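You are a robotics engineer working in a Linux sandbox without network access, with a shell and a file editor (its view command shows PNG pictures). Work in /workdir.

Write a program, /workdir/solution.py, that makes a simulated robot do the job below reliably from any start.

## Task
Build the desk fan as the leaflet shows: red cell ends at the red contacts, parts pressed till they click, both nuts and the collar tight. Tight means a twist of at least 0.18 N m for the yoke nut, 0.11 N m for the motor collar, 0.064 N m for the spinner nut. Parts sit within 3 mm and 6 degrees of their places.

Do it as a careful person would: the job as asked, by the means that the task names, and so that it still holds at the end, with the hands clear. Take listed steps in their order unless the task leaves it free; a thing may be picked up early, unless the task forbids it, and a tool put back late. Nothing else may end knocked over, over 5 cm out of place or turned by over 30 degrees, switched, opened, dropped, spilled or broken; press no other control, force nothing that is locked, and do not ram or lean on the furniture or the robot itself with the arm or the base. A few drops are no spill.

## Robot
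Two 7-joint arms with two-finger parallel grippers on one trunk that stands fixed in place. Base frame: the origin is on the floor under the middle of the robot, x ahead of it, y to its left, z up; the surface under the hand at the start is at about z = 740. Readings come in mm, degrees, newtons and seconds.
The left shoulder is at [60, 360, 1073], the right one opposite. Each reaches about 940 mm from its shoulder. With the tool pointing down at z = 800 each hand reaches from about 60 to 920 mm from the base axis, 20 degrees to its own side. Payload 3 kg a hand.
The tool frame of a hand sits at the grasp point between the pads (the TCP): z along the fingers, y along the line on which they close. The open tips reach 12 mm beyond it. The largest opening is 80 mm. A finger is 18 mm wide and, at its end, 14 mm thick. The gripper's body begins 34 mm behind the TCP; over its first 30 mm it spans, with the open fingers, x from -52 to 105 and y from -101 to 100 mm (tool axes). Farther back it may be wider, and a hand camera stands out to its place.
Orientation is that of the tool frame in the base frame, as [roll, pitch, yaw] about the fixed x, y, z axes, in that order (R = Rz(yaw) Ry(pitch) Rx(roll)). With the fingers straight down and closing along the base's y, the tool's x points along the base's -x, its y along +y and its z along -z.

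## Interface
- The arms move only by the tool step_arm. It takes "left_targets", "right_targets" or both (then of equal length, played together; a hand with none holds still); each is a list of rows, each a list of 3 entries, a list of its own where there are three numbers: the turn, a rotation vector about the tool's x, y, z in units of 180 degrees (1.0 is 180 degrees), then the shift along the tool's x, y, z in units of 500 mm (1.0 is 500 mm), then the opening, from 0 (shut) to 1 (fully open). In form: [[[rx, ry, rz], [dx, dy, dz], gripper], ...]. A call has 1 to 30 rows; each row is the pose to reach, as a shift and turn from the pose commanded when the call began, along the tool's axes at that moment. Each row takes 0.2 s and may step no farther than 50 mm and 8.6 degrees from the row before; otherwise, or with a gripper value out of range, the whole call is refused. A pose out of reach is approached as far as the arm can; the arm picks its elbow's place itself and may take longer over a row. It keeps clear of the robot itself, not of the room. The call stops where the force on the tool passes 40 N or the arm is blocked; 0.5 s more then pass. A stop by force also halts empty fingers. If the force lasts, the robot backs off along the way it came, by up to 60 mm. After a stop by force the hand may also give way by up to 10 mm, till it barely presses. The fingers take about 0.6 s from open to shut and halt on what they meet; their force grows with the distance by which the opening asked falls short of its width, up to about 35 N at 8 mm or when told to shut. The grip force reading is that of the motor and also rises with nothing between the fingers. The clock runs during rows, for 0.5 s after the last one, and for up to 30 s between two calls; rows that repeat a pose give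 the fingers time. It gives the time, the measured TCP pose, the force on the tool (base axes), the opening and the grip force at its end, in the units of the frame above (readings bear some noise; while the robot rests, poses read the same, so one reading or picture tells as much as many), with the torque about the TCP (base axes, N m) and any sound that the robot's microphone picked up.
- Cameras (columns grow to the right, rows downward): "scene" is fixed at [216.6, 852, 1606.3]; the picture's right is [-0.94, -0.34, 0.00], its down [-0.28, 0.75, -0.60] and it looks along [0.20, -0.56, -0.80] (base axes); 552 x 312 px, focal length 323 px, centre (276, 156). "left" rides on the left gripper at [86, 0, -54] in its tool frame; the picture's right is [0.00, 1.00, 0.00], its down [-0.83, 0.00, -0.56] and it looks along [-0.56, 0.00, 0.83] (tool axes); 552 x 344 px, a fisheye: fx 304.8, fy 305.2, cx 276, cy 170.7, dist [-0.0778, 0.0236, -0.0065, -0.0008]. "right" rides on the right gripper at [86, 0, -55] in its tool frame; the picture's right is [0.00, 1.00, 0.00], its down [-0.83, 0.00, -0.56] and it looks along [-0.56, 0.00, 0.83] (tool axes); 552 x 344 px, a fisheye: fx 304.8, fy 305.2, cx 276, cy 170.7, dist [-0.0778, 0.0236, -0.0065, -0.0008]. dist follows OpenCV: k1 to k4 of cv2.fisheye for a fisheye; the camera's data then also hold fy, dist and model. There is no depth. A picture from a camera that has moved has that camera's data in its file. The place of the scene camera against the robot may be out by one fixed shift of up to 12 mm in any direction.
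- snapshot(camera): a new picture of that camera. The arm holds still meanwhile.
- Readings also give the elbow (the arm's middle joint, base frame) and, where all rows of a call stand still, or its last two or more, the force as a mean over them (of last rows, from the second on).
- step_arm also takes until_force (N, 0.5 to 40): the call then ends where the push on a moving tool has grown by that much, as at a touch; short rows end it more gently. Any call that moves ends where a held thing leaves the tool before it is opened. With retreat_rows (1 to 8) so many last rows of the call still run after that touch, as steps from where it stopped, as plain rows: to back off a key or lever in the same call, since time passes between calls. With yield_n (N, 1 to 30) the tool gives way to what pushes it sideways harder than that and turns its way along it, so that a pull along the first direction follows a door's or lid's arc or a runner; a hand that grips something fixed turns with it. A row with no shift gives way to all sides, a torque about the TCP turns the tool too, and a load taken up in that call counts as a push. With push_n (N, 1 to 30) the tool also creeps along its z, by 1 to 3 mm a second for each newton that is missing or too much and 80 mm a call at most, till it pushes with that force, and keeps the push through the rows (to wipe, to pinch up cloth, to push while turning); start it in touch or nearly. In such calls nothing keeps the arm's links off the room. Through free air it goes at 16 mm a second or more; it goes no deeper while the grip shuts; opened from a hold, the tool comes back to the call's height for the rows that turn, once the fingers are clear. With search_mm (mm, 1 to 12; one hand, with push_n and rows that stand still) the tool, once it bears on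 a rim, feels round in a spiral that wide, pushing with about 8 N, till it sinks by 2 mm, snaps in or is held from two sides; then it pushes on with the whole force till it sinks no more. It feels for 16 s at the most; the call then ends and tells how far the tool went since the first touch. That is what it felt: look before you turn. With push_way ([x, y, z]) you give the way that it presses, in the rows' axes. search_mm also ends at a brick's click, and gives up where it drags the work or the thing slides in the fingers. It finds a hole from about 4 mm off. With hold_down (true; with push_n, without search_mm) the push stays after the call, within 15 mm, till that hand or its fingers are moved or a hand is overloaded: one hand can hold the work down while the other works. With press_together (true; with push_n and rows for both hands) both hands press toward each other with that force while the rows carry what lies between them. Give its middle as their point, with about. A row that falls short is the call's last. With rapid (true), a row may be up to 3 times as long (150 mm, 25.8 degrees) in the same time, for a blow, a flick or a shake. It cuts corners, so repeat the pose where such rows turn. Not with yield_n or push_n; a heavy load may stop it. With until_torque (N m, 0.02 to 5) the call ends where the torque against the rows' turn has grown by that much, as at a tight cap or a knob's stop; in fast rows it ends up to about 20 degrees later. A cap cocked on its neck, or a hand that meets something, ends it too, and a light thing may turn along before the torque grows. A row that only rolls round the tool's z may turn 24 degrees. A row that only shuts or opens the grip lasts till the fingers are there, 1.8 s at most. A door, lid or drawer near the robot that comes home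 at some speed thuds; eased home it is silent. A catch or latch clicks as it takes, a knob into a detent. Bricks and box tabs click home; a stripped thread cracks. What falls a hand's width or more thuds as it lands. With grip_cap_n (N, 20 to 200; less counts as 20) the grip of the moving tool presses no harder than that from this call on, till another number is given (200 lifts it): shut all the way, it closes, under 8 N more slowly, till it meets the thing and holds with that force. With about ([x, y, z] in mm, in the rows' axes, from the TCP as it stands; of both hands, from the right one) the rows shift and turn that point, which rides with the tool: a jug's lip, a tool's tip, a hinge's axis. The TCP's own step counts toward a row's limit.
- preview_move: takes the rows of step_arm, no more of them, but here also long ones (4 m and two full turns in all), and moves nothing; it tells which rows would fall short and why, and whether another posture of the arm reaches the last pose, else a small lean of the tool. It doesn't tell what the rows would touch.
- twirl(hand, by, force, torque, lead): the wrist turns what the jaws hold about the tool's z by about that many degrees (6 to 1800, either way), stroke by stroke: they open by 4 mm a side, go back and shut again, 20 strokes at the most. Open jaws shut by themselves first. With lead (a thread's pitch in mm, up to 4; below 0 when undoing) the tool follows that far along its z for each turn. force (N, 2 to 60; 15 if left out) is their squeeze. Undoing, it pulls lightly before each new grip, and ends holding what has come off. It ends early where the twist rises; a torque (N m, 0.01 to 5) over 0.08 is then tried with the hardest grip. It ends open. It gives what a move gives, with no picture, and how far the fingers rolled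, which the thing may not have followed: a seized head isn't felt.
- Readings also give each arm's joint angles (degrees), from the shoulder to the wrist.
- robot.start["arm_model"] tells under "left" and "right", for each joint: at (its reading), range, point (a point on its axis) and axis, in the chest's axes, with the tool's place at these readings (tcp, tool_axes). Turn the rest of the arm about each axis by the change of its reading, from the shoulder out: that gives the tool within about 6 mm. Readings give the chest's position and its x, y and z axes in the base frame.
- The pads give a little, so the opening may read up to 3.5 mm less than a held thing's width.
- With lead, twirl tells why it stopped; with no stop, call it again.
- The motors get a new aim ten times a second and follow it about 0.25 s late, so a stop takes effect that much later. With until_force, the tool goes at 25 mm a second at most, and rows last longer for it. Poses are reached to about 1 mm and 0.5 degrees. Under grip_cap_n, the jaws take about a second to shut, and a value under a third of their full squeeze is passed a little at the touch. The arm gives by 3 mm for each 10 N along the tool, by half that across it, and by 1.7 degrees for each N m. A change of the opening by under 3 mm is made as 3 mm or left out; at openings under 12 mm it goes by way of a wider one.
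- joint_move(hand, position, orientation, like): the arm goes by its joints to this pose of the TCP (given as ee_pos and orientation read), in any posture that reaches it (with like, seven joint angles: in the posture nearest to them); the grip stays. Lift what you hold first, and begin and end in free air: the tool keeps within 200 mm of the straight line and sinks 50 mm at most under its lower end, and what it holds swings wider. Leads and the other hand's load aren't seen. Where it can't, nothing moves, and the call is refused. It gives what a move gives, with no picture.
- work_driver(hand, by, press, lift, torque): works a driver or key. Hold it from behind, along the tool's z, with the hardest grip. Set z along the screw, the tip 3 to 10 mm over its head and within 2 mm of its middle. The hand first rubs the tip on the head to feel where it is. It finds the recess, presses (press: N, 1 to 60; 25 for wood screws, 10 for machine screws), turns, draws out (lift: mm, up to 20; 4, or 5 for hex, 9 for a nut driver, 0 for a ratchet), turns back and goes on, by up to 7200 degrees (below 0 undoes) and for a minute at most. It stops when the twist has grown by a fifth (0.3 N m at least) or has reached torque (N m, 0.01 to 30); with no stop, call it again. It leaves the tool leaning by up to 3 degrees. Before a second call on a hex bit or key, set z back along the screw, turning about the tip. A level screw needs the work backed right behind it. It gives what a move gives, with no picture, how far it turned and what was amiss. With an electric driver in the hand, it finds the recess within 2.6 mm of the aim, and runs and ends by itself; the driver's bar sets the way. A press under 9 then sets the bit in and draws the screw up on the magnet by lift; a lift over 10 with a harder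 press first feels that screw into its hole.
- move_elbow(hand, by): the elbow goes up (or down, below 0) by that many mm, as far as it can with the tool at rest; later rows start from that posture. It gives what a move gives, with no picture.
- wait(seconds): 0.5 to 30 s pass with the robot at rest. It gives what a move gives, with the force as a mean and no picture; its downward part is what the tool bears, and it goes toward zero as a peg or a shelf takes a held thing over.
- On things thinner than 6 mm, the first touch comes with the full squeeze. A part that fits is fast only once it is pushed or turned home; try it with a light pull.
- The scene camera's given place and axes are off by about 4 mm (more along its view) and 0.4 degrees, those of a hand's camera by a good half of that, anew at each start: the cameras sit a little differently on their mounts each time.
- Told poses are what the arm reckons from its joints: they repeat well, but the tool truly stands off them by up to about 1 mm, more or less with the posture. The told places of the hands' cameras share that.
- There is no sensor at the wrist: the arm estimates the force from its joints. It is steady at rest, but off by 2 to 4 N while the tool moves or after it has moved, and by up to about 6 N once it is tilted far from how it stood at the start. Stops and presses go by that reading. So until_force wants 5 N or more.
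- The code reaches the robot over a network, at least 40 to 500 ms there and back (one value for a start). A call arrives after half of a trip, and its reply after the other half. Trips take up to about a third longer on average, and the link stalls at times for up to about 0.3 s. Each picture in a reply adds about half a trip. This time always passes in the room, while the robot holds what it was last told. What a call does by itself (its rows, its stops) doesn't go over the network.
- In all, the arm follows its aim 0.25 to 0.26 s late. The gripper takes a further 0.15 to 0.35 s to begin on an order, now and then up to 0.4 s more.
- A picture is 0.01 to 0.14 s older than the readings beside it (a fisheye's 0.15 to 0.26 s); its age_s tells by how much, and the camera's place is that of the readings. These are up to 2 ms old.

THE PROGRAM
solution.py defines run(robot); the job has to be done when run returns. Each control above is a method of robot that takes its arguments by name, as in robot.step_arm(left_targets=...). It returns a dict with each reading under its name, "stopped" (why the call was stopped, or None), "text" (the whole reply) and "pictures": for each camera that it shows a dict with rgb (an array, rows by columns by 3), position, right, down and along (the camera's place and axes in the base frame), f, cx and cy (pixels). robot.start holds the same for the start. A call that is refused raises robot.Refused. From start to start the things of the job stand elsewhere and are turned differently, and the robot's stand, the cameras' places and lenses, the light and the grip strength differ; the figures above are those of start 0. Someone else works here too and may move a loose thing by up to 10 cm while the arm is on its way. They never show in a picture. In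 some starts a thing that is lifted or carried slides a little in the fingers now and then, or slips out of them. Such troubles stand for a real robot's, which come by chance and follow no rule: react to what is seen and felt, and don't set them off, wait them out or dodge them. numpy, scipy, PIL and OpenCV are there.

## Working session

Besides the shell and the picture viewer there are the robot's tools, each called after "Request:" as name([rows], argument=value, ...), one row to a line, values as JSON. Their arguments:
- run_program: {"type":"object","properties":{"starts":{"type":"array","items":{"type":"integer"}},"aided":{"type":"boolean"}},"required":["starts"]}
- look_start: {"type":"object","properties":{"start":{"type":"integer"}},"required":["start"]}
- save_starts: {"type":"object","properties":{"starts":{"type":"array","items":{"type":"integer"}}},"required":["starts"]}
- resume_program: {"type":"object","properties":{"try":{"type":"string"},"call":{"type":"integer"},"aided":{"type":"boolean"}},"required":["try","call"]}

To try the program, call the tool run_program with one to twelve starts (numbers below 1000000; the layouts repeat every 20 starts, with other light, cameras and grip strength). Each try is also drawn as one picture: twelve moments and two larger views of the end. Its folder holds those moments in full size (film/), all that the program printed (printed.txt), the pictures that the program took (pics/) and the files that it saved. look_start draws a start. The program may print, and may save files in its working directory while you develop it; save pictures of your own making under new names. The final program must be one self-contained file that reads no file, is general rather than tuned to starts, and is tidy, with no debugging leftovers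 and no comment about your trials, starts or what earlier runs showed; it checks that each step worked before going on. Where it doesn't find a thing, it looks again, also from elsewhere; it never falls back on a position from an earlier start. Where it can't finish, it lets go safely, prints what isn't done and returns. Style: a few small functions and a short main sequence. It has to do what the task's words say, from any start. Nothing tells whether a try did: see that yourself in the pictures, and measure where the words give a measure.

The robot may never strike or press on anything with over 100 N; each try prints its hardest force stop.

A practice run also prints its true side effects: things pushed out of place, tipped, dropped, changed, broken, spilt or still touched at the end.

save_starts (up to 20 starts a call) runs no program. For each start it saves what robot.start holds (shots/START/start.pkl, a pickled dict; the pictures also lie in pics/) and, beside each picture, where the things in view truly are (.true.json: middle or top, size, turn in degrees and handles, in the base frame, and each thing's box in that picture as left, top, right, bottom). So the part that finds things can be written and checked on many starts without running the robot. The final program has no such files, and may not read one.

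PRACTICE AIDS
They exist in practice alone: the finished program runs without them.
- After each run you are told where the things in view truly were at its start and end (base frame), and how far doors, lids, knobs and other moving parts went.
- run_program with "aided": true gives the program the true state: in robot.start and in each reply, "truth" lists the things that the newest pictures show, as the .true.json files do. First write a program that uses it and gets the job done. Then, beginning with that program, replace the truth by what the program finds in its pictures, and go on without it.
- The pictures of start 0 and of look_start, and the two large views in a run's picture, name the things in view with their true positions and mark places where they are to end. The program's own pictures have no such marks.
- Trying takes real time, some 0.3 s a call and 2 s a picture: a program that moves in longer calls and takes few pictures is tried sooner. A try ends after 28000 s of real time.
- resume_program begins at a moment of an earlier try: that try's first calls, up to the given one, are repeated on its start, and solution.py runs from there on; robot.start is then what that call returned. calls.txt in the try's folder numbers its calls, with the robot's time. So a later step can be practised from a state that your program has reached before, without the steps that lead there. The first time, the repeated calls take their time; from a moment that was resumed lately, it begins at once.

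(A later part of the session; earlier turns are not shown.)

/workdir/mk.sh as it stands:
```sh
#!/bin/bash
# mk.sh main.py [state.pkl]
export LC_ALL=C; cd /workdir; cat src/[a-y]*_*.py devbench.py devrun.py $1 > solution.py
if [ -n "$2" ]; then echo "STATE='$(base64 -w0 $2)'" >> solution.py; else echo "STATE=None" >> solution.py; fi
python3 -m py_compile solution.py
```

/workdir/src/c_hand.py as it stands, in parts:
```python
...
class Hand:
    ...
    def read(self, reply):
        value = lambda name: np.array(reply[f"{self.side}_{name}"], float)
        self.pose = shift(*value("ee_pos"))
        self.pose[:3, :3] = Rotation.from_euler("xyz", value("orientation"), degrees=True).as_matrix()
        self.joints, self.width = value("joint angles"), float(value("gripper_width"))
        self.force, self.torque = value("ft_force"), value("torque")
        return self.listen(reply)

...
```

```bash
cd /workdir; cat src/ea_find.py src/f_bench.py
```

```text
# ---------------------------------------------------------------- finding things

class Plan:
    """The table from above, in squares of 2 mm, as some views agree on it."""

    def __init__(self, views):
        self.views, self.area = views, True
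        self.grid = np.stack(np.meshgrid(np.arange(130, 960, 2.0), np.arange(-490, 840, 2.0), TABLE + 6), -1)[:, :, 0]
        points = self.grid.reshape(-1, 3)
        self.paints, self.weights = np.zeros((2, len(views), len(points)), np.float32)
        for view, paints, weights in zip(views, self.paints, self.weights):
            slant = np.linalg.norm(points[:, :2] - view.eye[:2], axis=1) / (view.eye[2] - TABLE)
            near = np.flatnonzero(slant < 1.3)
            near = near[view.sees(points[near])]
            paints[near], weights[near] = view.paints(points[near]), np.exp(-(slant[near] / 0.6) ** 2)
        self.paints, self.weights = self.paints.astype(np.int16), self.weights / (self.weights.sum(0) + 1e-9)

    def bound(self, leaflet):
        """Leaves out what is beyond the mat or behind the leaflet."""
        labels, _ = ndimage.label(ndimage.binary_opening(self.share(MAT) > 0.6, iterations=3))
        mat = cv2.findNonZero(np.uint8(labels == 1 + np.bincount(labels.ravel())[1:].argmax()))
        x, y, _ = np.moveaxis(apply(turn(z=-heading(leaflet)), self.grid - leaflet[:3, 3]), -1, 0)
        mat = cv2.fillConvexPoly(np.zeros(x.shape, np.uint8), cv2.convexHull(mat), 1)
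        return ndimage.binary_erosion(mat, iterations=4) & ((x < -6) | (np.abs(y) > 220))

    def share(self, paint):
        return (self.weights * (self.paints & paint > 0)).sum(0).reshape(self.grid.shape[:2])

    def patches(self, paint):
        """The points of each patch of a paint, without the faint rim that tall things cast."""
        paint, level = (paint | STEEL, 0.65) if paint & STEEL else (paint, 0.3)
        share = self.share(paint)
        labels, _ = ndimage.label(ndimage.binary_closing((share > level) & self.area, iterations=2))
        for k, box in enumerate(ndimage.find_objects(labels)):
            inside = np.where(labels[box] == k + 1, share[box], 0)
            if np.count_nonzero(inside) >= 6 and ndimage.binary_erosion(inside, np.ones((2, 2))).any():
                yield self.grid[box][inside > 0.7 * inside.max()]

    def best_views(self, point, radius, count=3):
        """The views that show a round place best."""
        ring = point + Round(radius, 0, 0).surface(radius / 2)
        merit = [view.sees(ring).mean() ** 3 / np.linalg.norm(view.eye - point) ** 2 for view in self.views]
        return [self.views[k] for k in np.argsort(merit)[::-1][:count] if merit[k] > 0.3 * max(merit)]


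def span(points):
    """The middle and the diameter of the circle round some points, seen from above."""
    middle, radius = cv2.minEnclosingCircle(cv2.convexHull(points[:, :2].astype(np.float32)))
    return np.array(middle), 2 * radius


def judge(items, views, turns):
    """Fits shapes onto each view from a rough start. Returns how like them the thing is, and their motion."""
    scores, motions = [], []
    for view in views:
        motion, edges = fit(items, [view], (6, 6, 0, 0, 0, 6 * turns), reaches=(8, 5, 3, 2))
        scores.append(edges * paint_share([(shape, motion @ pose) for shape, pose in items], [view]))
        motions.append(motion)
    return np.mean(scores), motions[np.argmax(scores)]


def recognise(part, plan, last_seen):
    """How like the part each fitting patch is, and each place where it was last seen, with its pose there."""
    for pose in last_seen:
        middle, size = span(apply(pose, part.cloud))
        views = plan.best_views(np.r_[middle, TABLE], size / 2 + 5)
        if views:
            score, motion = judge(part.items(pose), views, len(part.rests()) > 1)
            yield score, motion @ pose
    first = part.shape[0].paint
    for paint, key in ((first, np.vstack([solid.marks for solid in part.shape[:2] if solid.paint == first])), (NOT_MAT, part.cloud)):
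        rests = [(rest, *span(apply(rest, key))) for rest in part.rests()]
        for middle, size in map(span, plan.patches(paint)):
            starts = [shift(*(middle - at)) @ rest for rest, at, expected in rests if 0.7 * expected - 5 < size < 1.3 * expected + 8]
            views = plan.best_views(np.r_[middle, TABLE], size / 2 + 5)
            shares = np.array([paint_share(part.items(start), views[:2]) for start in starts if views])
            tried = [(*judge(part.items(starts[k]), views[:1], len(starts) > 1), starts[k]) for k in np.argsort(-shares)[:8] if shares[k] > 0.2]
            if tried:
                _, motion, start = max(tried, key=lambda entry: entry[0])
                score, last = judge(part.items(motion @ start), views, len(starts) > 1)
                yield score, last @ motion @ start


def identify(parts, plan):
    """Shares out the patches among parts. Returns the pose of each part that is found."""
    places, entries = [], {}
    for part in {part.name: part for part in parts}.values():
        last_seen = [twin.pose for twin in parts if twin.name == part.name and twin.pose is not None]
        for score, pose in recognise(part, plan, last_seen):
            middle = span(apply(pose, part.cloud))[0]
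            if not any(np.linalg.norm(middle - place) < 22 for place in places):
                places.append(middle)
            key = part.name, np.linalg.norm(middle - np.array(places), axis=1).argmin()
            entries[key] = max(entries.get(key, (0, None)), (score, pose), key=lambda entry: entry[0])
    scores = np.array([[entries.get((part.name, k), [0])[0] for k in range(len(places))] for part in parts])
    return {parts[n]: entries[parts[n].name, k][1] for n, k in zip(*linear_sum_assignment(scores, maximize=True)) if scores[n, k] > 0.22}


def find_leaflet(plan):
    """The leaflet's pose, by the straight edge on which it stands."""
    bare, best = plan.share(MAT).astype(np.float32), (-np.inf, None)
    for yaw in np.arange(-30, 31, 1.5):
        x, y, _ = np.moveaxis(apply(turn(z=-yaw), np.stack(np.meshgrid(*[np.arange(-240, 241, 2)] * 2, 0), -1)[:, :, 0]), -1, 0)
        inside, before = (x > 0) & (x < 16) & (np.abs(y) < 210), (x > -16) & (x < 16) & (np.abs(y) < 226)
        match = cv2.filter2D(1 - 2 * bare, -1, np.float32(2.0 * inside - before), borderType=cv2.BORDER_CONSTANT)
        match[:, plan.grid[0, :, 0] < 450] = match[:, plan.grid[0, :, 0] > 930] = 0
        best = max(best, (match.max(), shift(*plan.grid.reshape(-1, 3)[match.argmax(), :2], TABLE) @ turn(z=yaw)), key=lambda entry: entry[0])
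    return best[1] @ turn(y=30)


# ---------------------------------------------------------------- what is where, and what the hands can do

Move = namedtuple("Move", "cost hand pick width place result home")


class Bench:
    """The table as far as it is known."""

    def __init__(self, robot):
        self.left, self.right = self.hands = Hand(robot, "left"), Hand(robot, "right")
        self.parts = make_parts()
        self.foot = self.parts[0]
        self.leaflet, self.tray = self.fixtures = make_fixtures()
        self.spots, self.parked = None, set()
        self.surveys = self.setbacks = 0

    def things(self, but=()):
        held = [hand.held for hand in self.hands]
        return [part for part in self.parts + self.fixtures if part.pose is not None and part not in (*but, *held)]

    def cloud(self, but=()):
        return np.vstack([np.zeros((1, 3))] + [apply(part.pose, part.cloud) for part in self.things(but)])

    def travel(self, hand, goal, opening=None):
        """Takes a hand to the goal, no higher than needed. The other one gets out of the way first."""
        self.park(self.right if hand is self.left else self.left)
        self.parked.discard(hand)
        self.lead(hand, goal, opening)

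    def park(self, hand):
        if hand not in self.parked:
            self.lead(hand, shift(400, 540 if hand is self.left else -540, 1100) @ DOWN)
            self.parked.add(hand)

    def lead(self, hand, goal, opening=None):
        """Leads a hand along a free route; by its joints where there is none or the arm falls short."""
        if apart(hand.aim, hand.pose) > 2.5:
            hand.aim = hand.pose
        legs = self.free_route(hand, goal) if hand.held or abs(hand.joints[2]) < 50 else None
        if legs:
            check(hand.play(sum(legs, []) + [goal] * 2, opening), "the arm was stopped on its way")
        if not legs or not hand.is_at(goal):
            hand.swing(goal)
            check(hand.play(between(hand.aim, goal) + [goal] * 2, opening) and hand.is_at(goal), "the arm did not get there")

    def free_route(self, hand, goal):
        cloud, floor = self.cloud(), max(hand.aim[2, 3], goal[2, 3])
        if apart(hand.aim, goal) > 80:
            hanging = max((tool[2, 3] - apply(tool @ hand.hold, hand.held.cloud)[:, 2].min()
                           for tool in (hand.aim, goal) if hand.held), default=0)
            floor = max(floor, TABLE + 60 + max(15, hanging))
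        for height in np.arange(floor, 1200, 30):
            legs = hand.chain.route(hand.joints, hand.aim, goal, height)
            if legs and all(room(WIDE_HAND, tool, cloud) > 18 and (not hand.held or room(hand.held.shape, tool @ hand.hold, cloud) > 18)
                            for tool in legs[1]):
                return legs
        return None

    # ---- planning

    def can_stand(self, hand, tool, opening, cloud):
        """Whether a hand can come down to a tool pose without touching anything."""
        if table_room(tool, HAND_BODY) < 2.5 or table_room(tool, WIDE_HAND) < 1.0:
            return False
        joints = hand.chain.posture(tool)
        if hand.chain.slack(joints) < 5 or hand.chain.slack(hand.chain.solve(raised(tool, 70), joints)) < 3:
            return False
        return arm_room(hand.chain, joints, cloud) > 10 and comes_down(tool, opening, cloud)

    def moves(self, hand, part, pose, goals, home=False):
        """The ways for a hand to take a part from a pose to one of the goals (cost, pose), the handiest first."""
        others = self.cloud([part])
        around = np.vstack([others, apply(pose, part.cloud)])
        picks = list(grips(part, pose, (0,) if home and part.thread else TILTS))
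        chance = np.random.default_rng(self.setbacks).uniform(0, 15 * self.setbacks, len(picks))
        costs = np.add.outer(chance + [cost + hand.chain.strain(tool) for cost, tool, _ in picks], [cost for cost, _ in goals])
        can_pick, failed = {}, set()
        for k, n in zip(*np.unravel_index(np.argsort(costs, axis=None, kind="stable"), costs.shape)):
            (_, pick, width), goal = picks[k], goals[n][1]
            if k not in can_pick:
                can_pick[k] = self.can_stand(hand, pick, width + 2 * GAP, around)
            if can_pick[k]:
                place = goal @ inv(pose) @ pick
                place = place if home else raised(place, np.clip(1.2 - table_room(place, WIDE_HAND), 0, 3))
                key = (np.round(place, 2) + 0.0).tobytes()
                if key not in failed and self.can_stand(hand, place, width + 4, others) and can_carry(hand.chain, pick, place):
                    yield Move(costs[k, n] + hand.chain.strain(place), hand, pick, width, place, goal, home)
                failed.add(key)

    def free_spots(self, part, near, count=8):
        """Bare places on the table that the left hand reaches well."""
        grid = self.spots
        out = np.linalg.norm(grid - self.left.chain.shoulder[:2], axis=1)
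        cloud, radius = self.cloud([part]), np.linalg.norm(part.cloud[:, :2], axis=1).max()
        gap = cKDTree(cloud[:, :2]).query(grid)[0] - radius
        cost = np.linalg.norm(grid - near[:2, 3], axis=1) / 3 + np.abs(out - 560) / 2 - 2 * np.minimum(gap, 70)
        spots = []
        for k in np.argsort(cost):
            if gap[k] > 22 and 400 < out[k] < 740 and all(np.linalg.norm(grid[k] - spot) > 65 for spot in spots):
                spots.append(grid[k])
        return spots[:count]

    def plan(self, part, pose, detours):
        """The first of the moves that bring a part home, with so many stops on the table."""
        lies = part.lies(pose)
        if not detours:
            homes = [(0, raised(part.home, part.short) @ turn(z=spin)) for spin in part.spins]
            return None if lies else next(iter(handiest(self.moves(self.left, part, pose, homes, home=True))), None)
        attitude = turn(z=-heading(pose)) @ shift(*-pose[:3, 3]) @ pose
        rests = [(0, attitude)]
        if lies and detours == 1:
            rests = [(20 * rest, turn(x=np.sign(attitude[2, 1]) * rest)) for rest in (6, 12, 18, 24)]
        rests = [(cost, part.rested(rest)) for cost, rest in rests]
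        goals = [(cost + 15 * rank + abs(yaw) / 10, shift(*spot) @ turn(z=heading(pose) + yaw) @ rest)
                 for rank, spot in enumerate(self.free_spots(part, pose)) for yaw in range(-180, 180, 30) for cost, rest in rests]
        for hand in (self.left, self.right):
            for move in handiest(self.moves(hand, part, pose, goals)):
                after = move.result if len(rests) == 1 else shift(*move.result[:2, 3], TABLE) @ turn(z=heading(move.result))
                if self.plan(part, after, detours - 1):
                    return move._replace(result=after)
        return None


GAP = 5.0


def handiest(moves):
    return sorted(islice(moves, 14), key=lambda move: move.cost)


def can_carry(chain, pick, place):
    return chain.route(chain.posture(pick), pick, place, max(pick[2, 3], place[2, 3]) + 90) is not None


def grips(part, pose, tilts):
    """Cost, tool pose and width of each way to grip a part."""
    choices = [((0, 0, part.lying[1]), part.grips[0][1], ALONG_X)] if part.lies(pose) else part.grips
    for tilt in tilts:
        for point, width, yaws in choices:
            for yaw in yaws:
                tool = shift(*apply(pose, point)) @ turn(z=heading(pose) + yaw) @ turn(y=tilt) @ DOWN
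                corner = 12 * np.cos(np.radians(tilt)) + 9 * abs(np.sin(np.radians(tilt)))
                yield 3 * abs(tilt), raised(tool, max(corner - 12, TABLE + 1.5 + corner - tool[2, 3])), width


def room(shape, pose, cloud):
    """How far a shape keeps from a cloud of points."""
    local = apply(inv(pose), cloud[(np.abs(cloud - pose[:3, 3]).max(1) < 180) & (cloud[:, 2] > pose[2, 3] - 80)])
    return min(solid.distance(local).min(initial=100.0) for solid in shape)


def comes_down(tool, opening, cloud):
    """Whether a hand on its way straight down to a pose misses all points of a cloud."""
    body = cloud[(np.abs(cloud[:, :2] - tool[:2, 3]).max(1) < 190) & (cloud[:, 2] > TABLE + table_room(tool, HAND_BODY) - 3)]
    tips = cloud[(np.abs(cloud[:, :2] - tool[:2, 3]).max(1) < 45 + opening / 2) & (cloud[:, 2] > tool[2, 3] - 18)]
    for points, boxes, margin in ((tips, finger_shape(opening), 0.6), (body, HAND_BODY, 2.0)):
        for box in boxes:
            enter, leave = slab(apply(inv(tool), points), -tool[2, :3], box.low - margin, box.high + margin)
            if np.any(np.maximum(enter.max(1), 0) < leave.min(1)):
                return False
    return True


def table_room(tool, boxes):
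    return tool[2, 3] - TABLE + (np.array([(box.low, box.high) for box in boxes]) * tool[2, :3]).min(1).sum(1).min()


def arm_room(chain, joints, cloud):
    """How far the wrist and the forearm keep from the table and from a cloud of points."""
    tool, points, _ = chain.forward(joints)
    spine = np.vstack([np.linspace(points[3], points[5], 7), apply(tool, (0, 0, -195))])
    return min(spine[:, 2].min() - TABLE, cKDTree(spine).query(cloud[::8])[0].min(initial=200.0)) - 70
```

```bash
cd /workdir; cat src/g_work.py src/z_main.py; cat devbench.py devrun.py full.py show.py
```

```text
# ---------------------------------------------------------------- looking

def measure(bench, part, views, freedom, least=0.0, starts=(), paints=False, reaches=(10, 6, 4, 3, 2), **options):
    """Corrects a part's pose from pictures, beginning at that pose and at other starts.

    The best fit counts; it has to show at least so much of the part's edges, or of its edges and paints."""
    others = [thing.item for thing in bench.things([part, *part.riders]) if apart(thing.pose, part.pose) < 250]
    others += [(hand.held.shape, hand.pose @ hand.hold) for hand in bench.hands if hand.held not in (None, part)]
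    fits = []
    for start in (part.pose, *starts):
        motion, share = fit(part.items(start), views, freedom, others, reaches=reaches, **options)
        fits.append((share * (paint_share(part.items(motion @ start), views, others) if paints else 1), motion @ start))
    score, pose = max(fits, key=lambda entry: entry[0])
    check(score >= least, f"the {part.name} is not where it should be")
    part.move_to(pose)
    return score


def on_table(part, spread):
    """The freedom of a part that slides and turns on the table."""
    return spread, spread, 0, 0, 0, spread * (len(part.rests()) > 1)


def viewpoints(bench, hand, target, distance, yaws):
    """Tool poses from which a hand's camera looks at a point."""
    cloud = bench.cloud()
    for yaw in yaws:
        for tilt in (10, 25, -10, 40):
            tool = turn(z=hand.chain.bearing(shift(*target)) - hand.chain.sense * yaw) @ turn(y=tilt) @ DOWN
            tool = shift(*(target - apply(tool, CAMERA + distance * GAZE))) @ tool
            if bench.can_stand(hand, raised(tool, -25), 80, cloud):
                yield tool
                break


def look_round(bench, hands, target, distance, count):
    """Pictures of a point from several sides, by the first of the hands that can take enough."""
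    yaws = (0, 90, -90, 170, 45, -45) if count > 2 else (60, -40, 0, 120, -90)
    choices = [(hand, list(islice(viewpoints(bench, hand, target, far, yaws), count))) for far in (distance, distance + 50) for hand in hands]
    hand, tools = max(choices, key=lambda choice: min(len(choice[1]), 2 + count // 4))
    check(tools, "there is no room to look")
    views = []
    for tool in sorted(tools, key=lambda tool: hand.chain.posture(tool)[6]):
        bench.travel(hand, tool, 80)
        views.append(hand.look())
    return views


def survey(bench):
    """Looks over the whole table, each time from other places, and finds the foot and all loose things."""
    aside, views = np.array([(0, 0), (-35, 45), (20, -40)][bench.surveys % 3]), []
    bench.surveys += 1
    for hand, rows in ((bench.right, (-260, 0)), (bench.left, (250, 520))):
        for y, way in zip(rows, (1, -1)):
            for x, tilt in ((370, 30), (520, 25), (670, 18))[::way]:
                tool = shift(*(x, y) + aside, HIGH) @ turn(y=tilt) @ DOWN
                if hand.chain.slack(hand.chain.posture(tool)) > 3:
                    bench.travel(hand, tool, 80)
                    views.append(hand.look())
    plan = Plan(views)
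    bench.leaflet.pose = find_leaflet(plan)
    plan.area = plan.bound(bench.leaflet.pose)
    bench.spots = plan.grid[::12, ::12][ndimage.binary_erosion(plan.area, iterations=30)[::12, ::12]][:, :2]
    found = identify([part for part in bench.parts if part not in bench.foot.riders], plan)
    for part, pose in found.items():
        part.move_to(pose)
    cells = [pose for part, pose in found.items() if part.beds]
    if len(cells) == 2 and apart(*cells) < 50:
        bench.tray.pose = shift(*(cells[0] + cells[1])[:2, 3] / 2, TABLE) @ turn(z=heading(cells[0]))


def all_rests(part):
    """All ways in which a part may rest where it is."""
    middle = span(apply(part.pose, part.cloud))[0]
    return [shift(*(middle - span(apply(rest, part.cloud))[0])) @ rest for rest in part.rests()]


def calibrate(bench, hand, part):
    """Finds how a hand's camera sits on its mount, from a part seen from all sides and from the fingers."""
    check(part.pose is not None, f"the {part.name} was not found")
    views = look_round(bench, [hand], part.pose[:3, 3] + 15 * UP, 190, 4)
    loose = 2.5, 2.5, 2.5, 0.3, 0.3, 0.3
    measure(bench, part, views, on_table(part, 5), mount_freedom=loose, reaches=(16, 12, 8))
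    measure(bench, part, views, on_table(part, 3), starts=all_rests(part), paints=True)
    measure(bench, part, views, on_table(part, 3), 0.7, mount_freedom=loose, reaches=(8, 6, 4, 3, 2, 2))
    hand.mount_error = inv(views[0].told) @ views[0].pose


def inspect(bench, part):
    """Looks closely at a loose part, to be sure that it is there and how it lies."""
    check(part.pose is not None, f"the {part.name} was not found")
    views = look_round(bench, bench.hands, apply(part.pose, part.cloud).mean(0), 130 + np.ptp(part.cloud, axis=0).max() / 2, 3 if part.lying else 2)
    measure(bench, part, views, on_table(part, 5), 0.3, all_rests(part), paints=True, reaches=(14, 9, 5, 3, 2))
    return views


def follow_foot(bench, views, turned=0.0):
    """Finds the foot with all that is on it again, after it may have slid a little or turned clockwise."""
    starts = [bench.foot.pose @ turn(z=-angle) for angle in np.arange(6, turned + 3, 6)]
    measure(bench, bench.foot, views, on_table(bench.foot, 3), 0.4, starts, reaches=(12, 8, 5, 3, 2))


# ---------------------------------------------------------------- taking and putting down

def pick(bench, part, move, views):
    hand, grip = move.hand, inv(part.pose) @ move.pick
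    bench.travel(hand, raised(move.pick, 55), move.width + 2 * GAP)
    view = hand.look()
    measure(bench, part, [view], on_table(part, 2), 0.25, paints=True)
    tool = part.pose @ grip
    hand.approach(tool)
    check(apart(hand.pose, tool) < 2.5, f"the fingers met something on their way to the {part.name}")
    hand.grip(0)
    check(abs(hand.width - move.width + 0.8) < 2.6 and hand.width > 1, f"the fingers missed the {part.name}")
    measure(bench, part, [hand.look()], on_table(part, 1), reaches=(6, 4, 3, 2))
    hand.held, hand.hold, hand.held_width = part, inv(hand.pose) @ part.pose, hand.width
    hand.way_back = move._replace(place=hand.pose, result=part.pose, home=False)
    hand.rise(30)


def release(hand):
    hand.held = None
    eased = hand.eased()
    hand.go(eased)
    hand.grip(max(hand.width + 7, 14))
    hand.rise(40)


def put_down(bench, move):
    hand, part = move.hand, move.hand.held
    bench.travel(hand, raised(move.place, 25))
    hand.approach(move.place)
    part.pose = move.result
    release(hand)


def fetch(bench, part):
    """Takes a part with the left hand as it is needed, if need be by way of other places on the table."""
    for _ in range(5):
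        views = inspect(bench, part)
        move = next(filter(None, (bench.plan(part, part.pose, detours) for detours in range(3))), None)
        check(move, f"there is no way to grip the {part.name}")
        pick(bench, part, move, views)
        if move.home:
            return move
        put_down(bench, move)
    raise Trouble(f"the {part.name} would not stand up")


# ---------------------------------------------------------------- mounting

def line_up(bench, part, move):
    """Brings the held part over its seat. Returns the tool pose at which it is home."""
    hand, seat = move.hand, inv(part.onto.pose) @ move.result
    bench.travel(hand, raised(move.place, part.entry + 22))
    view, part.pose = hand.look(), hand.pose @ hand.hold
    measure(bench, part, [view], (0.1, 0.2, 0.5, 0.1, 0.25, 0.1), 0.3, pivot=hand.pose)
    hand.hold = inv(hand.pose) @ part.pose
    measure(bench, bench.foot, [view], (0.5, 0.5, 0, 0, 0, 0.1), 0.25, reaches=(5, 3, 2))
    goal = part.onto.pose @ seat @ inv(hand.hold)
    hand.approach(raised(goal, part.entry + 2))
    return goal


def sink(hand, goal, within):
    """Lowers the held part until it is within some height of its seat; on a rim it feels for the hole."""
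    gap = lambda: hand.pose[2, 3] - goal[2, 3]
    hand.lower(raised(goal, -3), 7)
    for _ in range(4):
        before = gap()
        if gap() > within:
            hand.push(10)
        if before - gap() < 0.8:
            break
    if gap() > within:
        hand.push(12, search_mm=4)
    check(gap() <= within, f"the {hand.held.name} does not go in")


def press(hand):
    """Pushes harder and harder until there is a click."""
    for force in (12, 18, 24, 30):
        if not hand.clicks:
            hand.push(force)


def press_with_tips(hand, part, tool):
    top = apply(part.home, part.cloud)[:, 2].max()
    tool = shift(*part.home[:2, 3], top + 12) @ shift(*-tool[:3, 3]) @ tool
    hand.go(raised(tool, part.short + 15), opening=0)
    hand.lower(raised(tool, -2), 7)
    check(hand.pose[2, 3] - tool[2, 3] < part.short + 3, f"the {part.name} lies askew")
    press(hand)
    hand.rise(50)


def set_in(bench, part, move):
    """Sets the held part on its seat, and presses it home if it is one that clicks."""
    hand = move.hand
    goal = line_up(bench, part, move)
    hand.clicks = 0
    if part.short:
        hand.lower(goal, 7)
        check(hand.pose[2, 3] - goal[2, 3] < 3, f"the {part.name} does not go in")
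    else:
        sink(hand, goal, 3.5 if part.clicks else 2)
        if part.clicks:
            press(hand)
    part.pose = raised(goal @ hand.hold, -part.short)
    release(hand)
    if part.short:
        press_with_tips(hand, part, goal)
    check(hand.clicks or not part.clicks, f"the {part.name} did not click")


def stroke_window(bench, hand, part):
    """The tool pose and the angle of the longest stroke for which there is room round a nut."""
    point, width, _ = part.grips[0]
    cloud, angles = bench.cloud([part]), np.arange(0, 360, 2)
    tools = [part.home @ shift(*point) @ DOWN @ turn(z=angle) for angle in angles]
    free = np.array([comes_down(raised(tool, -1.5), width + 9, cloud) for tool in tools])
    for stroke in (70, 46, 26, 22):
        room_for = ndimage.minimum_filter1d(free, stroke // 2 + 4, mode="wrap")
        middles = [tools[k] for k in np.flatnonzero(room_for & np.roll(room_for, 1) | room_for & (stroke < 26))]
        middles = [tool for tool in middles if hand.chain.strain(tool) < np.inf]
        for middle in sorted(middles, key=hand.chain.strain):
            ends = [middle @ turn(z=side * stroke / 2) for side in SIDES]
            if all(bench.can_stand(hand, end, width + 9, cloud) for end in ends):
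                return ends[0], stroke
    raise Trouble(f"there is no room to turn the {part.name}")


def look_at_nut(bench, hand, part, turned):
    """Lifts the hand off a nut and follows the foot. Returns how far the nut is above its seat."""
    hand.rise(70, rest=2)
    view = hand.look()
    follow_foot(bench, [view], turned)
    measure(bench, part, [view], (0, 0, 2, 0, 0, 0), reaches=(6, 4, 3, 2))
    return part.pose[2, 3] - part.home[2, 3]


def screw_on(bench, part, move):
    """Turns a nut down in strokes. The hand pushes as it turns, which holds the foot against the twist."""
    hand, thread, opening = move.hand, part.thread, move.width + 9
    start, angle = stroke_window(bench, hand, part)
    goal = line_up(bench, part, move._replace(place=start, result=shift(*part.home[:3, 3]) @ turn(z=heading(start @ hand.hold))))
    sink(hand, raised(goal, thread.length), 2.5)
    part.pose, hand.held = raised(part.home, thread.length), None
    bench.foot.riders.append(part)
    readings, twists = [], [0.0]
    for count in range(1, int(1.5 * thread.turns * 360 / angle) + 10):
        firm = twists[-1] > 0.14
        turned = min(angle, 26) if firm else angle
        hand.play([hand.aim] * (5 if firm else 3) + rolls(hand.aim, turned), 0, push_n=thread.push if firm else 6)
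        check(abs(hand.width - move.width) < 4, f"the fingers missed the {part.name}")
        readings.append(hand.torque[2])
        twists.append(readings[-1] - np.median(readings))
        log('  stroke', count, 'firm' * firm, 'Tz', readings[-1], twists[-1], 'z', hand.pose[2, 3], hand.force, hand.width)
        eased = hand.eased()
        if twists[-1] <= 0.14 and count % 6:
            back = rolls(eased, -turned)
            hand.play([eased] * 2 + back + between(back[-1], start), [0] + [opening] * (len(back) + 1 + len(between(back[-1], start))))
            continue
        hand.play([eased] * 2, [0, opening])
        height = look_at_nut(bench, hand, part, turned if twists[-1] > 0.14 else 0)
        log('  height', height); truth(part.name, 'foot')
        if min(twists[-3:-1]) > 0.14 and min(twists[-2:]) > thread.twist + 0.12:
            return check(height < 2, f"the {part.name} is tight too early")
        start, angle = stroke_window(bench, hand, part)
        bench.travel(hand, raised(start, 70))
        check(hand.approach(start), f"the fingers met something on their way to the {part.name}")
    raise Trouble(f"the {part.name} does not get tight")


def confirm(bench, part):
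    """Looks at the fan as it is now, to follow the foot and to see that the new part is in its place."""
    if part not in bench.foot.riders:
        bench.foot.riders.append(part)
    top = max(apply(thing.pose, thing.cloud)[:, 2].max() for thing in (bench.foot, *bench.foot.riders))
    views = look_round(bench, [bench.left], np.r_[bench.foot.pose[:2, 3], top - 25], 185, 2)
    follow_foot(bench, views)
    height = part.pose[2, 3]
    measure(bench, part, views, (0.5, 0.5, 1, 0, 0, 1.0 * (part.spins != ANY_YAW)), reaches=(5, 3, 2))
    log('  seat', part.name, (inv(part.onto.pose) @ part.pose)[:3, 3], round(wrap(heading(inv(part.home) @ part.pose), 180), 1))
    part.pose = at_height(part.pose, part.home[2, 3])


def mount(bench, part):
    move = fetch(bench, part)
    (screw_on if part.thread else set_in)(bench, part, move)
    confirm(bench, part)


# ---------------------------------------------------------------- the job

def let_go(bench):
    """Puts back what a hand holds, and lifts the hands off the work."""
    for hand in bench.hands:
        hand.aim = hand.eased() if hand.force[2] < 4 else hand.aim
        if hand.held:
            hand.grip(0)
            hand.rise(45)
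            put_down(bench, hand.way_back)
        elif hand not in bench.parked:
            release(hand)


def insist(bench, step, *things):
    """Does a step. After a setback it lets go, looks over the table anew and tries again."""
    for bench.setbacks in range(7):
        try:
            if bench.setbacks:
                let_go(bench)
                survey(bench)
            return step(bench, *things)
        except (Trouble, bench.left.robot.Refused) as trouble:
            print(f"Setback: {trouble}")
    raise Trouble("too many setbacks")


def find_all(bench):
    if not bench.setbacks:
        survey(bench)
    missing = [part.name for part in bench.parts if part.pose is None]
    check(not missing or bench.setbacks > 1, f"not found: {', '.join(missing)}")


def run(robot):
    bench = Bench(robot)
    to_do = bench.parts[1:]
    try:
        insist(bench, find_all)
        insist(bench, calibrate, bench.right, bench.parts[-2])
        insist(bench, calibrate, bench.left, bench.foot)
        insist(bench, find_all)
        while to_do:
            insist(bench, mount, to_do[0])
            to_do.pop(0)
    except Trouble:
        print("Not done:", ", ".join(part.name for part in to_do))
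    for step in (let_go, lambda bench: bench.park(bench.left)):
        with suppress(Trouble, robot.Refused):
            step(bench)
# dev only: truth -> poses
TRUTH={'desk fan foot':'foot','steel weight':'weight','teal yoke':'yoke','teal rotor':'rotor','green cell':'cell','control board':'board','foot cover':'cover','teal button':'button','speed knob':'knob','yoke nut':'yoke nut','fan drum':'drum','pivot cap':'cap','fan motor':'motor','motor collar':'collar','spinner nut':'spinner nut','fan guard':'guard','hub cap':'badge'}
def truth_poses(part,t):
    c=t['centre'];H=part.cloud[:,2].max()
    if part.name=='cell': return [shift(*c)@turn(z=t['yaw'])@turn(x=-90)]
    if part.lying and t['tilt']>45:
        off=0 if part.name=='board' else 90
        return [part.rested(shift(*c)@turn(z=t['yaw']+off+k)@turn(x=s*part.lying[0])@shift(z=-H/2)) for s,k in (((1,0),(-1,0)) if part.name=='board' else ((1,0),))]
    return [shift(c[0],c[1],TABLE)@turn(z=t['yaw']+(90 if part.name=='cap' else 0))]
def set_truth(bench,things):
    for name in set(t['name'] for t in things):
        ts=[t for t in things if t['name']==name];ps=[p for p in bench.parts if p.name==TRUTH.get(name,'badge')]
        for p,t in zip(ps,ts): p.pose=truth_poses(p,t)[0]

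# ================= dev harness
import pickle,os,time,traceback
np.set_printoptions(precision=1,suppress=True,linewidth=200)
LOG=open('log.txt','w',buffering=1)
DETAIL=open('detail.txt','w',buffering=1)
def log(*a): print(*[f'{x:.2f}' if isinstance(x,float) else x for x in a],file=LOG)
class Spy:
    def __init__(s,robot,n=0): s.r=robot;s.start=robot.start;s.Refused=robot.Refused;s.n=n;s.truth={};s.clock=0;s.note(robot.start);s.verbose=False
    def note(s,rep):
        s.fresh=rep.get('truth',[]);names=set(t['name'] for t in rep.get('truth',[]))
        for n in names: s.truth[n]=[t for t in rep['truth'] if t['name']==n]
    def __getattr__(s,k):
        def f(**kw):
            rep=getattr(s.r,k)(**kw);s.n+=1;s.note(rep);s.clock=rep.get('clock',s.clock)
            extra={a:b for a,b in rep.items() if not a.startswith(('left_','right_','chest','left joints','right joints','stops so')) and a not in('text','pictures','truth','clock','arm_model','taken') and b is not None and not a.startswith('stopped in')}
            if 'stopped' in extra: extra['stopped']=extra['stopped'][11:].split('; the comm')[0].replace('the force on the tool changed by as much as was asked','touch')
            for sd in('left','right'):
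                if (sd+'_targets' in kw or kw.get('hand')==sd) and sd+'_ee_pos' in rep:
                    print(s.n,s.clock,k,sd[0],len(kw.get(sd+'_targets',[])),{a:b for a,b in kw.items() if 'targets' not in a and a not in('push_way','hand','like','position','orientation')} or '',rep[sd+'_ee_pos'],rep[sd+'_orientation'],'F',rep[sd+'_ft_force'],'T',rep[sd+'_torque'],'w',rep[sd+'_gripper_width'],rep[sd+'_gripper_force'],extra or '',file=DETAIL)
            if extra.get('stopped','').endswith('touch') and len(extra)==1: extra=None
            if extra: log('   #',s.n,k,extra)
            return rep
        return f
def overlay(view,items,centre,size,out=400,others=()):
    c=view.project(np.array(centre,float));h=size/2*305/np.linalg.norm(view.eye-centre);s=out/(2*h)
    M=np.array([[s,0,out/2-s*c[0]],[0,s,out/2-s*c[1]]])
    im=cv2.warpAffine(view.rgb,M,(out,out),flags=cv2.INTER_CUBIC).clip(0,255).astype(np.uint8)
    for k,(shape,pose) in enumerate(items):
        P,_=visible_edges(shape,pose,view,[it for j,it in enumerate(items) if j!=k]+list(others))
        for u in (view.project(apply(pose,P))*s+M[:,2]):
            cv2.circle(im,(int(round(u[0])),int(round(u[1]))),1,[(255,0,255),(255,255,0),(0,255,255)][k%3],-1)
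    return im
_fit=fit;FITS=[]
_look=Hand.look
def look(self):
    p=self.listen(self.robot.snapshot(camera=self.side))['pictures'][self.side];p=dict(p,tool=self.pose,width=self.width)
    v=View(p,self.mount_error);v.n=SPY.n;v.meta={k:x for k,x in p.items() if k!='rgb'};v.meta['mount']=self.mount_error;v.meta['side']=self.side
    v.meta['parts']=[(q.name,q.pose,q in BENCH.foot.riders) for q in BENCH.parts];v.meta['held']=(self.held and BENCH.parts.index(self.held),self.hold)
    v.meta['truth']=SPY.fresh
    META[SPY.n]=v.meta
    return v
Hand.look=look;META={}
_measure=measure
def measure(bench,part,views,freedom,*a,**o):
    import sys
    who=sys._getframe(1).f_code.co_name;b=part.pose;t=time.time()
    least=a[0] if a else o.pop('least',0);keep=[(p,p.pose) for p in (part,*part.riders)]
    sh=_measure(bench,part,views,freedom,0,*a[1:],**o);d=part.pose
    pv=o.get('pivot');pv=shift(*b[:3,3]) if pv is None else pv;m=inv(pv)@d@inv(b)@pv
    log('  fit',who,views[0].n,part.name,len(part.riders) or '','share',float(sh),'moved',m[:3,3],rotvec(m),f'{time.time()-t:.0f}s' if time.time()-t>3 else '',err(part,views[-1]))
    for v in views: FITS.append((v.n,[(bench.parts.index(p),p.pose) for p in (part,*part.riders)],sh))
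    if sh<least:
        for p,q in keep: p.pose=q
        raise Trouble(f"the {part.name} is not where it should be")
    return sh
def centre(part,pose=None):
    c=(part.cloud.min(0)+part.cloud.max(0))/2;return apply(part.pose if pose is None else pose,c)
def err(part,view):
    ts=[t for t in view.meta['truth'] if TRUTH.get(t['name'])==part.name]
    if not ts: return ''
    c=centre(part);t=min(ts,key=lambda t:np.linalg.norm(c-t['centre']))
    return f"err {c-t['centre']}"+(f" y{wrap(heading(part.pose)-t['yaw'],90):.1f}" if part.spins!=ANY_YAW else '')+(f" tilt{t['tilt']}" if t['tilt'] else '')
_print=print
def print(*a,**k):
    if not k: log('!!',*a)
    _print(*a,**k)
_fetch,_pick,_mount=fetch,pick,mount
def pick(b,part,move,*a):
    tl=lambda T:round(np.degrees(np.arcsin(T[2,0])))
    log(' pick',part.name,move.hand.side,'tilt',tl(move.pick),tl(move.place),'home' if move.home else move.place[:2,3]);_pick(b,part,move,*a);log('   width',move.hand.width)
def mount(b,part):
    save_state(b,'before '+part.name)
    try: _mount(b,part)
    except Trouble: log(traceback.format_exc().splitlines()[-7:-1:2] if 0 else '');raise
HK=('aim','opening','mount_error','hold','held_width','clicks','pose','joints','width','force','torque')
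def save_state(bench,name):
    ix=lambda p:p and bench.parts.index(p)
    st=dict(n=SPY.n,start={k:v for k,v in START.items() if k!='pictures'},parts=[p.pose for p in bench.parts],riders=[ix(p) for p in bench.foot.riders],fix=[f.pose for f in bench.fixtures],spots=bench.spots,
      surveys=bench.surveys,hands=[({k:getattr(h,k) for k in HK},ix(h.held),h in bench.parked) for h in bench.hands])
    pickle.dump(st,open(f'state{SPY.n}.pkl','wb'));log('== state',name,'call',SPY.n,'t',float(SPY.clock))
    pickle.dump((META,FITS),open('meta.pkl','wb'))
def restore(b,st):
    for p,a in zip(b.parts,st['parts']): p.pose=a
    b.foot.riders=[b.parts[k] for k in st['riders']]
    for f,a in zip(b.fixtures,st['fix']): f.pose=a
    b.spots,b.surveys=st['spots'],st['surveys']
    for h,(d,held,parked) in zip(b.hands,st['hands']):
        h.__dict__.update(d);h.held=held and b.parts[held]
        if parked: b.parked.add(h)
def begin(robot,state=None):
    global SPY,BENCH,START
    st=state and pickle.loads(__import__('base64').b64decode(state))
    SPY=Spy(robot,st['n'] if st else 0)
    if st: SPY.start=st['start']
    START=SPY.start;BENCH=b=Bench(SPY)
    if st: restore(b,st)
    return b
def finish():
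    pickle.dump((META,FITS),open('meta.pkl','wb'));log('end call',SPY.n,'t',float(SPY.clock))
def tell(hand,goal,what=''):
    e=(hand.pose-goal)[:3,3];log('  ',what,'off',e,'rot',rotvec(hand.pose@inv(goal)),'F',hand.force,'T',np.round(hand.torque*100),'w',hand.width)

def truth(*names):
    log('   truth',[(TRUTH.get(n,n),t['centre'],t['yaw'],t['tilt']) for n,ts in SPY.truth.items() if TRUTH.get(n) in names for t in ts])
def run(robot):
    b=begin(robot,STATE)
    try:
        if not STATE:
            insist(b,find_all);insist(b,calibrate,b.right,b.parts[-2]);insist(b,calibrate,b.left,b.foot);insist(b,find_all)
        for part in b.parts[1:]:
            if part not in b.foot.riders: insist(b,mount,part)
        save_state(b,'done');b.park(b.left)
    except Exception: log(traceback.format_exc())
    finish()
# show.py run n:size[:part] ... -> v/a.png ; overlays the fitted poses
from dev import *
import sys
run=glob.glob(f'runs/{int(sys.argv[1].split("_")[0]):03d}_start'+(sys.argv[1].split('_')[1] if '_' in sys.argv[1] else '*'))[0]
META,FITS=pickle.load(open(run+'/meta.pkl','rb'));parts=make_parts()
def getview(n):
    m=META[n];return View(dict(m,rgb=cv2.imread(f'{run}/p{n:04d}.png')[:,:,::-1]),m['mount'])
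if __name__=='__main__':
  ims=[]
  for a in sys.argv[2:]:
    a=a.split(':');n=int(a[0]);v=getview(n);m=META[n]
    if len(a)==1: ims.append(v.rgb.astype(np.uint8));continue
    it={k:P for nn,L,sh in FITS if nn==n for k,P in L}
    c=v.tool[:3,3]+v.tool[:3,2]*10
    if len(a)>2 and a[2] not in('','-'):
        k=[i for i,p in enumerate(parts) if p.name.startswith(a[2].rstrip('2'))][-1 if a[2][-1]=='2' else 0];P=it.get(k,m['parts'][k][1]);c=apply(P,parts[k].cloud.mean(0))
    ims.append(overlay(v,[] if a[-1]=='-' else [(parts[k].shape,P) for k,P in it.items()],c,float(a[1]),400))
  sheet(ims,min(4 if ims[0].shape[1]==400 else 3,len(ims)),'v/a.png')
```

```bash
cd /workdir; python3 - <<'E'
s=open('devrun.py').read()
s=s.replace("    META[SPY.n]=v.meta\n","    META[SPY.n]=v.meta;cv2.imwrite(f'p{SPY.n:04d}.png',p['rgb'][:,:,::-1])\n")
open('devrun.py','w').write(s)
E
./mk.sh full.py; ls runs | tail -3; ls runs/028_start41 | head -20; ls runs/028_start41/pics | head -5; df -h . | tail -1
```

```text
028_start55
028_start57
028_start59
calls.txt
detail.txt
film
film.png
info.pkl
log.txt
meta.pkl
p0003.png
p0005.png
p0007.png
p0009.png
p0011.png
p0013.png
p0016.png
p0018.png
p0020.png
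p0022.png
p0024.png
p0026.png
p0029.png
000_left.json
000_left.png
000_right.json
000_right.png
000_scene.json
/dev/vda        252G  2.5G   79G   3% /
```

Request:
run_program(starts=[41,46,50,55], aided=true)

```text
start 41: the program ran to its end; ended at 883 s after 349 calls; force stops 0; side effects: desk board is still touched; picture: runs/029_start41/film.png
truly, at the start (base frame, mm): desk fan foot middle [532.0, 109.0, 769.0], turned -79.0 degrees; steel weight middle [312.0, 521.0, 750.0], turned 59.0 degrees; teal yoke middle [580.0, 492.0, 789.0], turned 168.0 degrees; teal rotor middle [359.0, -51.0, 752.0], turned -14.0 degrees; green cell middle [402.0, 211.0, 754.0], turned -88.0 degrees; green cell middle [403.0, 167.0, 754.0], turned -88.0 degrees; control board middle [305.0, 197.0, 746.0], turned -141.0 degrees; foot cover middle [364.0, 338.0, 755.0], turned -82.0 degrees; teal button middle [649.0, 184.0, 745.0], turned 97.0 degrees; speed knob middle [356.0, 89.0, 746.0], turned 100.0 degrees; yoke nut middle [423.0, -165.0, 749.0], turned 86.0 degrees; fan drum middle [560.0, 326.0, 774.0], turned -89.0 degrees; pivot cap middle [644.0, -203.0, 747.0], turned 174.0 degrees; pivot cap middle [594.0, -246.0, 747.0], turned 25.0 degrees; fan motor middle [725.0, -122.0, 756.0], turned -158.0 degrees; motor collar middle [543.0, -336.0, 750.0], turned -3.0 degrees
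truly, at the end (base frame, mm): desk fan foot middle [532.0, 109.0, 769.0], turned -79.0 degrees; teal yoke middle [580.0, 492.0, 789.0], turned 168.0 degrees; teal rotor middle [359.0, -51.0, 752.0], turned -14.0 degrees; green cell middle [402.0, 211.0, 754.0], turned -88.0 degrees; green cell middle [403.0, 167.0, 754.0], turned -88.0 degrees; control board middle [303.0, 196.0, 746.0], turned -142.0 degrees; foot cover middle [364.0, 338.0, 755.0], turned -82.0 degrees; teal button middle [649.0, 184.0, 745.0], turned 97.0 degrees; speed knob middle [356.0, 89.0, 746.0], turned 100.0 degrees; yoke nut middle [423.0, -165.0, 749.0], turned 86.0 degrees; fan drum middle [560.0, 326.0, 774.0], turned -89.0 degrees; pivot cap middle [644.0, -203.0, 747.0], turned 174.0 degrees; pivot cap middle [594.0, -246.0, 747.0], turned 25.0 degrees; fan motor middle [725.0, -122.0, 756.0], turned -158.0 degrees; motor collar middle [543.0, -336.0, 750.0], turned -3.0 degrees; spinner nut middle [404.0, -251.0, 746.0], turned -98.0 degrees
Setback: the arm did not get there
Setback: the arm did not get there
Setback: the fingers missed the board
Setback: the fingers missed the board
Setback: the fingers missed the board
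Setback: the fingers missed the board
Setback: the fingers missed the board

start 46: the program ran to its end; ended at 976 s after 359 calls; force stops 0; side effects: desk board is still touched; picture: runs/029_start46/film.png
truly, at the start (base frame, mm): desk fan foot middle [507.0, 186.0, 769.0], turned 4.0 degrees; steel weight middle [534.0, 633.0, 750.0], turned 33.0 degrees; teal yoke middle [318.0, 576.0, 789.0], turned 136.0 degrees; teal rotor middle [351.0, -26.0, 752.0], turned -86.0 degrees; green cell middle [340.0, 213.0, 754.0], turned -51.0 degrees; green cell middle [367.0, 178.0, 754.0], turned -51.0 degrees; control board middle [270.0, -148.0, 746.0], turned 121.0 degrees; foot cover middle [293.0, 345.0, 755.0], turned -86.0 degrees; teal button middle [321.0, 123.0, 745.0], turned -60.0 degrees; speed knob middle [244.0, 171.0, 746.0], turned 63.0 degrees; yoke nut middle [335.0, -178.0, 749.0], turned -169.0 degrees; fan drum middle [506.0, 375.0, 774.0], turned 16.0 degrees; pivot cap middle [578.0, 6.0, 747.0], turned -148.0 degrees; pivot cap middle [443.0, -334.0, 747.0], turned 85.0 degrees; fan motor middle [500.0, -74.0, 756.0], turned -175.0 degrees; motor collar middle [488.0, -225.0, 750.0], turned 63.0 degrees
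truly, at the end (base frame, mm): desk fan foot middle [507.0, 186.0, 769.0], turned 4.0 degrees; steel weight middle [534.0, 633.0, 750.0], turned 33.0 degrees; teal yoke middle [318.0, 576.0, 789.0], turned 136.0 degrees; teal rotor middle [351.0, -26.0, 752.0], turned -86.0 degrees; green cell middle [340.0, 213.0, 754.0], turned -51.0 degrees; green cell middle [367.0, 178.0, 754.0], turned -51.0 degrees; control board middle [274.0, -150.0, 746.0], turned 121.0 degrees; foot cover middle [293.0, 345.0, 755.0], turned -86.0 degrees; speed knob middle [244.0, 171.0, 746.0], turned 63.0 degrees; yoke nut middle [335.0, -178.0, 749.0], turned -169.0 degrees; fan drum middle [506.0, 375.0, 774.0], turned 16.0 degrees; pivot cap middle [578.0, 6.0, 747.0], turned -148.0 degrees; pivot cap middle [443.0, -334.0, 747.0], turned 85.0 degrees; fan motor middle [500.0, -74.0, 756.0], turned -175.0 degrees; motor collar middle [488.0, -225.0, 750.0], turned 63.0 degrees; spinner nut middle [249.0, -7.0, 746.0], turned 55.0 degrees
Setback: not found: yoke
Setback: the fingers missed the board
Setback: the fingers missed the board
Setback: the fingers missed the board
Setback: the fingers missed the board
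Setback: the fingers missed the board
Setback: the fingers missed the board
Setback: the fingers missed the board

start 50: the program ran to its end; ended at 956 s after 372 calls; force stops 0; side effects: desk board is still touched; picture: runs/029_start50/film.png
truly, at the start (base frame, mm): desk fan foot middle [461.0, 177.0, 769.0], turned -106.0 degrees; steel weight middle [281.0, 523.0, 750.0], turned -80.0 degrees; teal yoke middle [462.0, 635.0, 789.0], turned 158.0 degrees; teal rotor middle [288.0, -4.0, 752.0], turned 95.0 degrees; green cell middle [293.0, 268.0, 754.0], turned -87.0 degrees; green cell middle [295.0, 224.0, 754.0], turned -87.0 degrees; control board middle [301.0, 136.0, 746.0], turned -73.0 degrees; foot cover middle [297.0, 393.0, 755.0], turned -106.0 degrees; teal button middle [599.0, 275.0, 745.0], turned -53.0 degrees; speed knob middle [587.0, 182.0, 746.0], turned 61.0 degrees; yoke nut middle [307.0, -114.0, 749.0], turned -52.0 degrees; fan drum middle [517.0, 390.0, 774.0], turned 173.0 degrees; pivot cap middle [509.0, -319.0, 747.0], turned -46.0 degrees; pivot cap middle [676.0, -60.0, 747.0], turned 56.0 degrees; fan motor middle [394.0, -205.0, 756.0], turned 139.0 degrees; motor collar middle [493.0, -174.0, 750.0], turned -88.0 degrees
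truly, at the end (base frame, mm): desk fan foot middle [432.0, 219.0, 769.0], turned -106.0 degrees; steel weight middle [281.0, 523.0, 750.0], turned -80.0 degrees; teal yoke middle [462.0, 635.0, 789.0], turned 158.0 degrees; teal rotor middle [288.0, -4.0, 752.0], turned 95.0 degrees; green cell middle [293.0, 268.0, 754.0], turned -87.0 degrees; green cell middle [295.0, 224.0, 754.0], turned -87.0 degrees; control board middle [301.0, 134.0, 746.0], turned -73.0 degrees; foot cover middle [297.0, 393.0, 755.0], turned -106.0 degrees; teal button middle [599.0, 275.0, 745.0], turned -53.0 degrees; speed knob middle [587.0, 182.0, 746.0], turned 61.0 degrees; yoke nut middle [307.0, -114.0, 749.0], turned -52.0 degrees; fan drum middle [517.0, 390.0, 774.0], turned 173.0 degrees; pivot cap middle [509.0, -319.0, 747.0], turned -46.0 degrees; pivot cap middle [676.0, -60.0, 747.0], turned 56.0 degrees; fan motor middle [394.0, -205.0, 756.0], turned 139.0 degrees; motor collar middle [493.0, -174.0, 750.0], turned -88.0 degrees
Setback: the foot is not where it should be
Setback: the fingers missed the board
Setback: the fingers missed the board
Setback: the fingers missed the board
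Setback: the fingers missed the board
Setback: the fingers missed the board
Setback: the fingers missed the board
Setback: the fingers missed the board

start 55: the program ran to its end; ended at 1156 s after 575 calls; force stops 0; side effects: none; picture: runs/029_start55/film.png
truly, at the start (base frame, mm): desk fan foot middle [458.0, 132.0, 769.0], turned 133.0 degrees; steel weight middle [279.0, 443.0, 750.0], turned -61.0 degrees; teal yoke middle [334.0, 576.0, 789.0], turned 105.0 degrees; teal rotor middle [314.0, -73.0, 752.0], turned -107.0 degrees; green cell middle [306.0, 225.0, 754.0], turned -85.0 degrees; green cell middle [309.0, 181.0, 754.0], turned -85.0 degrees; control board middle [239.0, 49.0, 746.0], turned 78.0 degrees; foot cover middle [320.0, 335.0, 755.0], turned -90.0 degrees; speed knob middle [289.0, 66.0, 746.0], turned 105.0 degrees; yoke nut middle [368.0, -200.0, 749.0], turned -96.0 degrees; fan drum middle [542.0, 561.0, 774.0], turned -123.0 degrees; pivot cap middle [719.0, -67.0, 747.0], turned 143.0 degrees; pivot cap middle [602.0, -118.0, 747.0], turned 94.0 degrees; fan motor middle [599.0, -262.0, 756.0], turned 114.0 degrees; motor collar middle [469.0, -187.0, 750.0], turned -76.0 degrees; spinner nut middle [277.0, -219.0, 746.0], turned 175.0 degrees
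truly, at the end (base frame, mm): desk fan foot middle [456.0, 131.0, 769.0], turned 134.0 degrees; teal yoke middle [334.0, 576.0, 789.0], turned 105.0 degrees; teal rotor middle [314.0, -73.0, 752.0], turned -107.0 degrees; control board middle [488.0, 161.0, 764.0], turned 135.0 degrees; foot cover middle [456.0, 131.0, 767.0], turned 134.0 degrees; teal button middle [501.0, 148.0, 777.0], turned -157.0 degrees; speed knob middle [289.0, 66.0, 746.0], turned 105.0 degrees; yoke nut middle [368.0, -200.0, 749.0], turned -96.0 degrees; fan drum middle [542.0, 561.0, 774.0], turned -123.0 degrees; pivot cap middle [719.0, -67.0, 747.0], turned 143.0 degrees; pivot cap middle [602.0, -118.0, 747.0], turned 94.0 degrees; fan motor middle [599.0, -262.0, 756.0], turned 114.0 degrees; motor collar middle [469.0, -187.0, 750.0], turned -76.0 degrees; spinner nut middle [277.0, -219.0, 746.0], turned 175.0 degrees; fan guard middle [480.0, -60.0, 752.0], turned -93.0 degrees; hub cap middle [319.0, -378.0, 746.0], turned 126.0 degrees
Setback: not found: yoke
Setback: the foot is not where it should be
Setback: the button did not click
Setback: the button is not where it should be
Setback: there is no way to grip the button
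Setback: the button is not where it should be
Setback: the button is not where it should be
Setback: there is no way to grip the button
Setback: there is no way to grip the button
```

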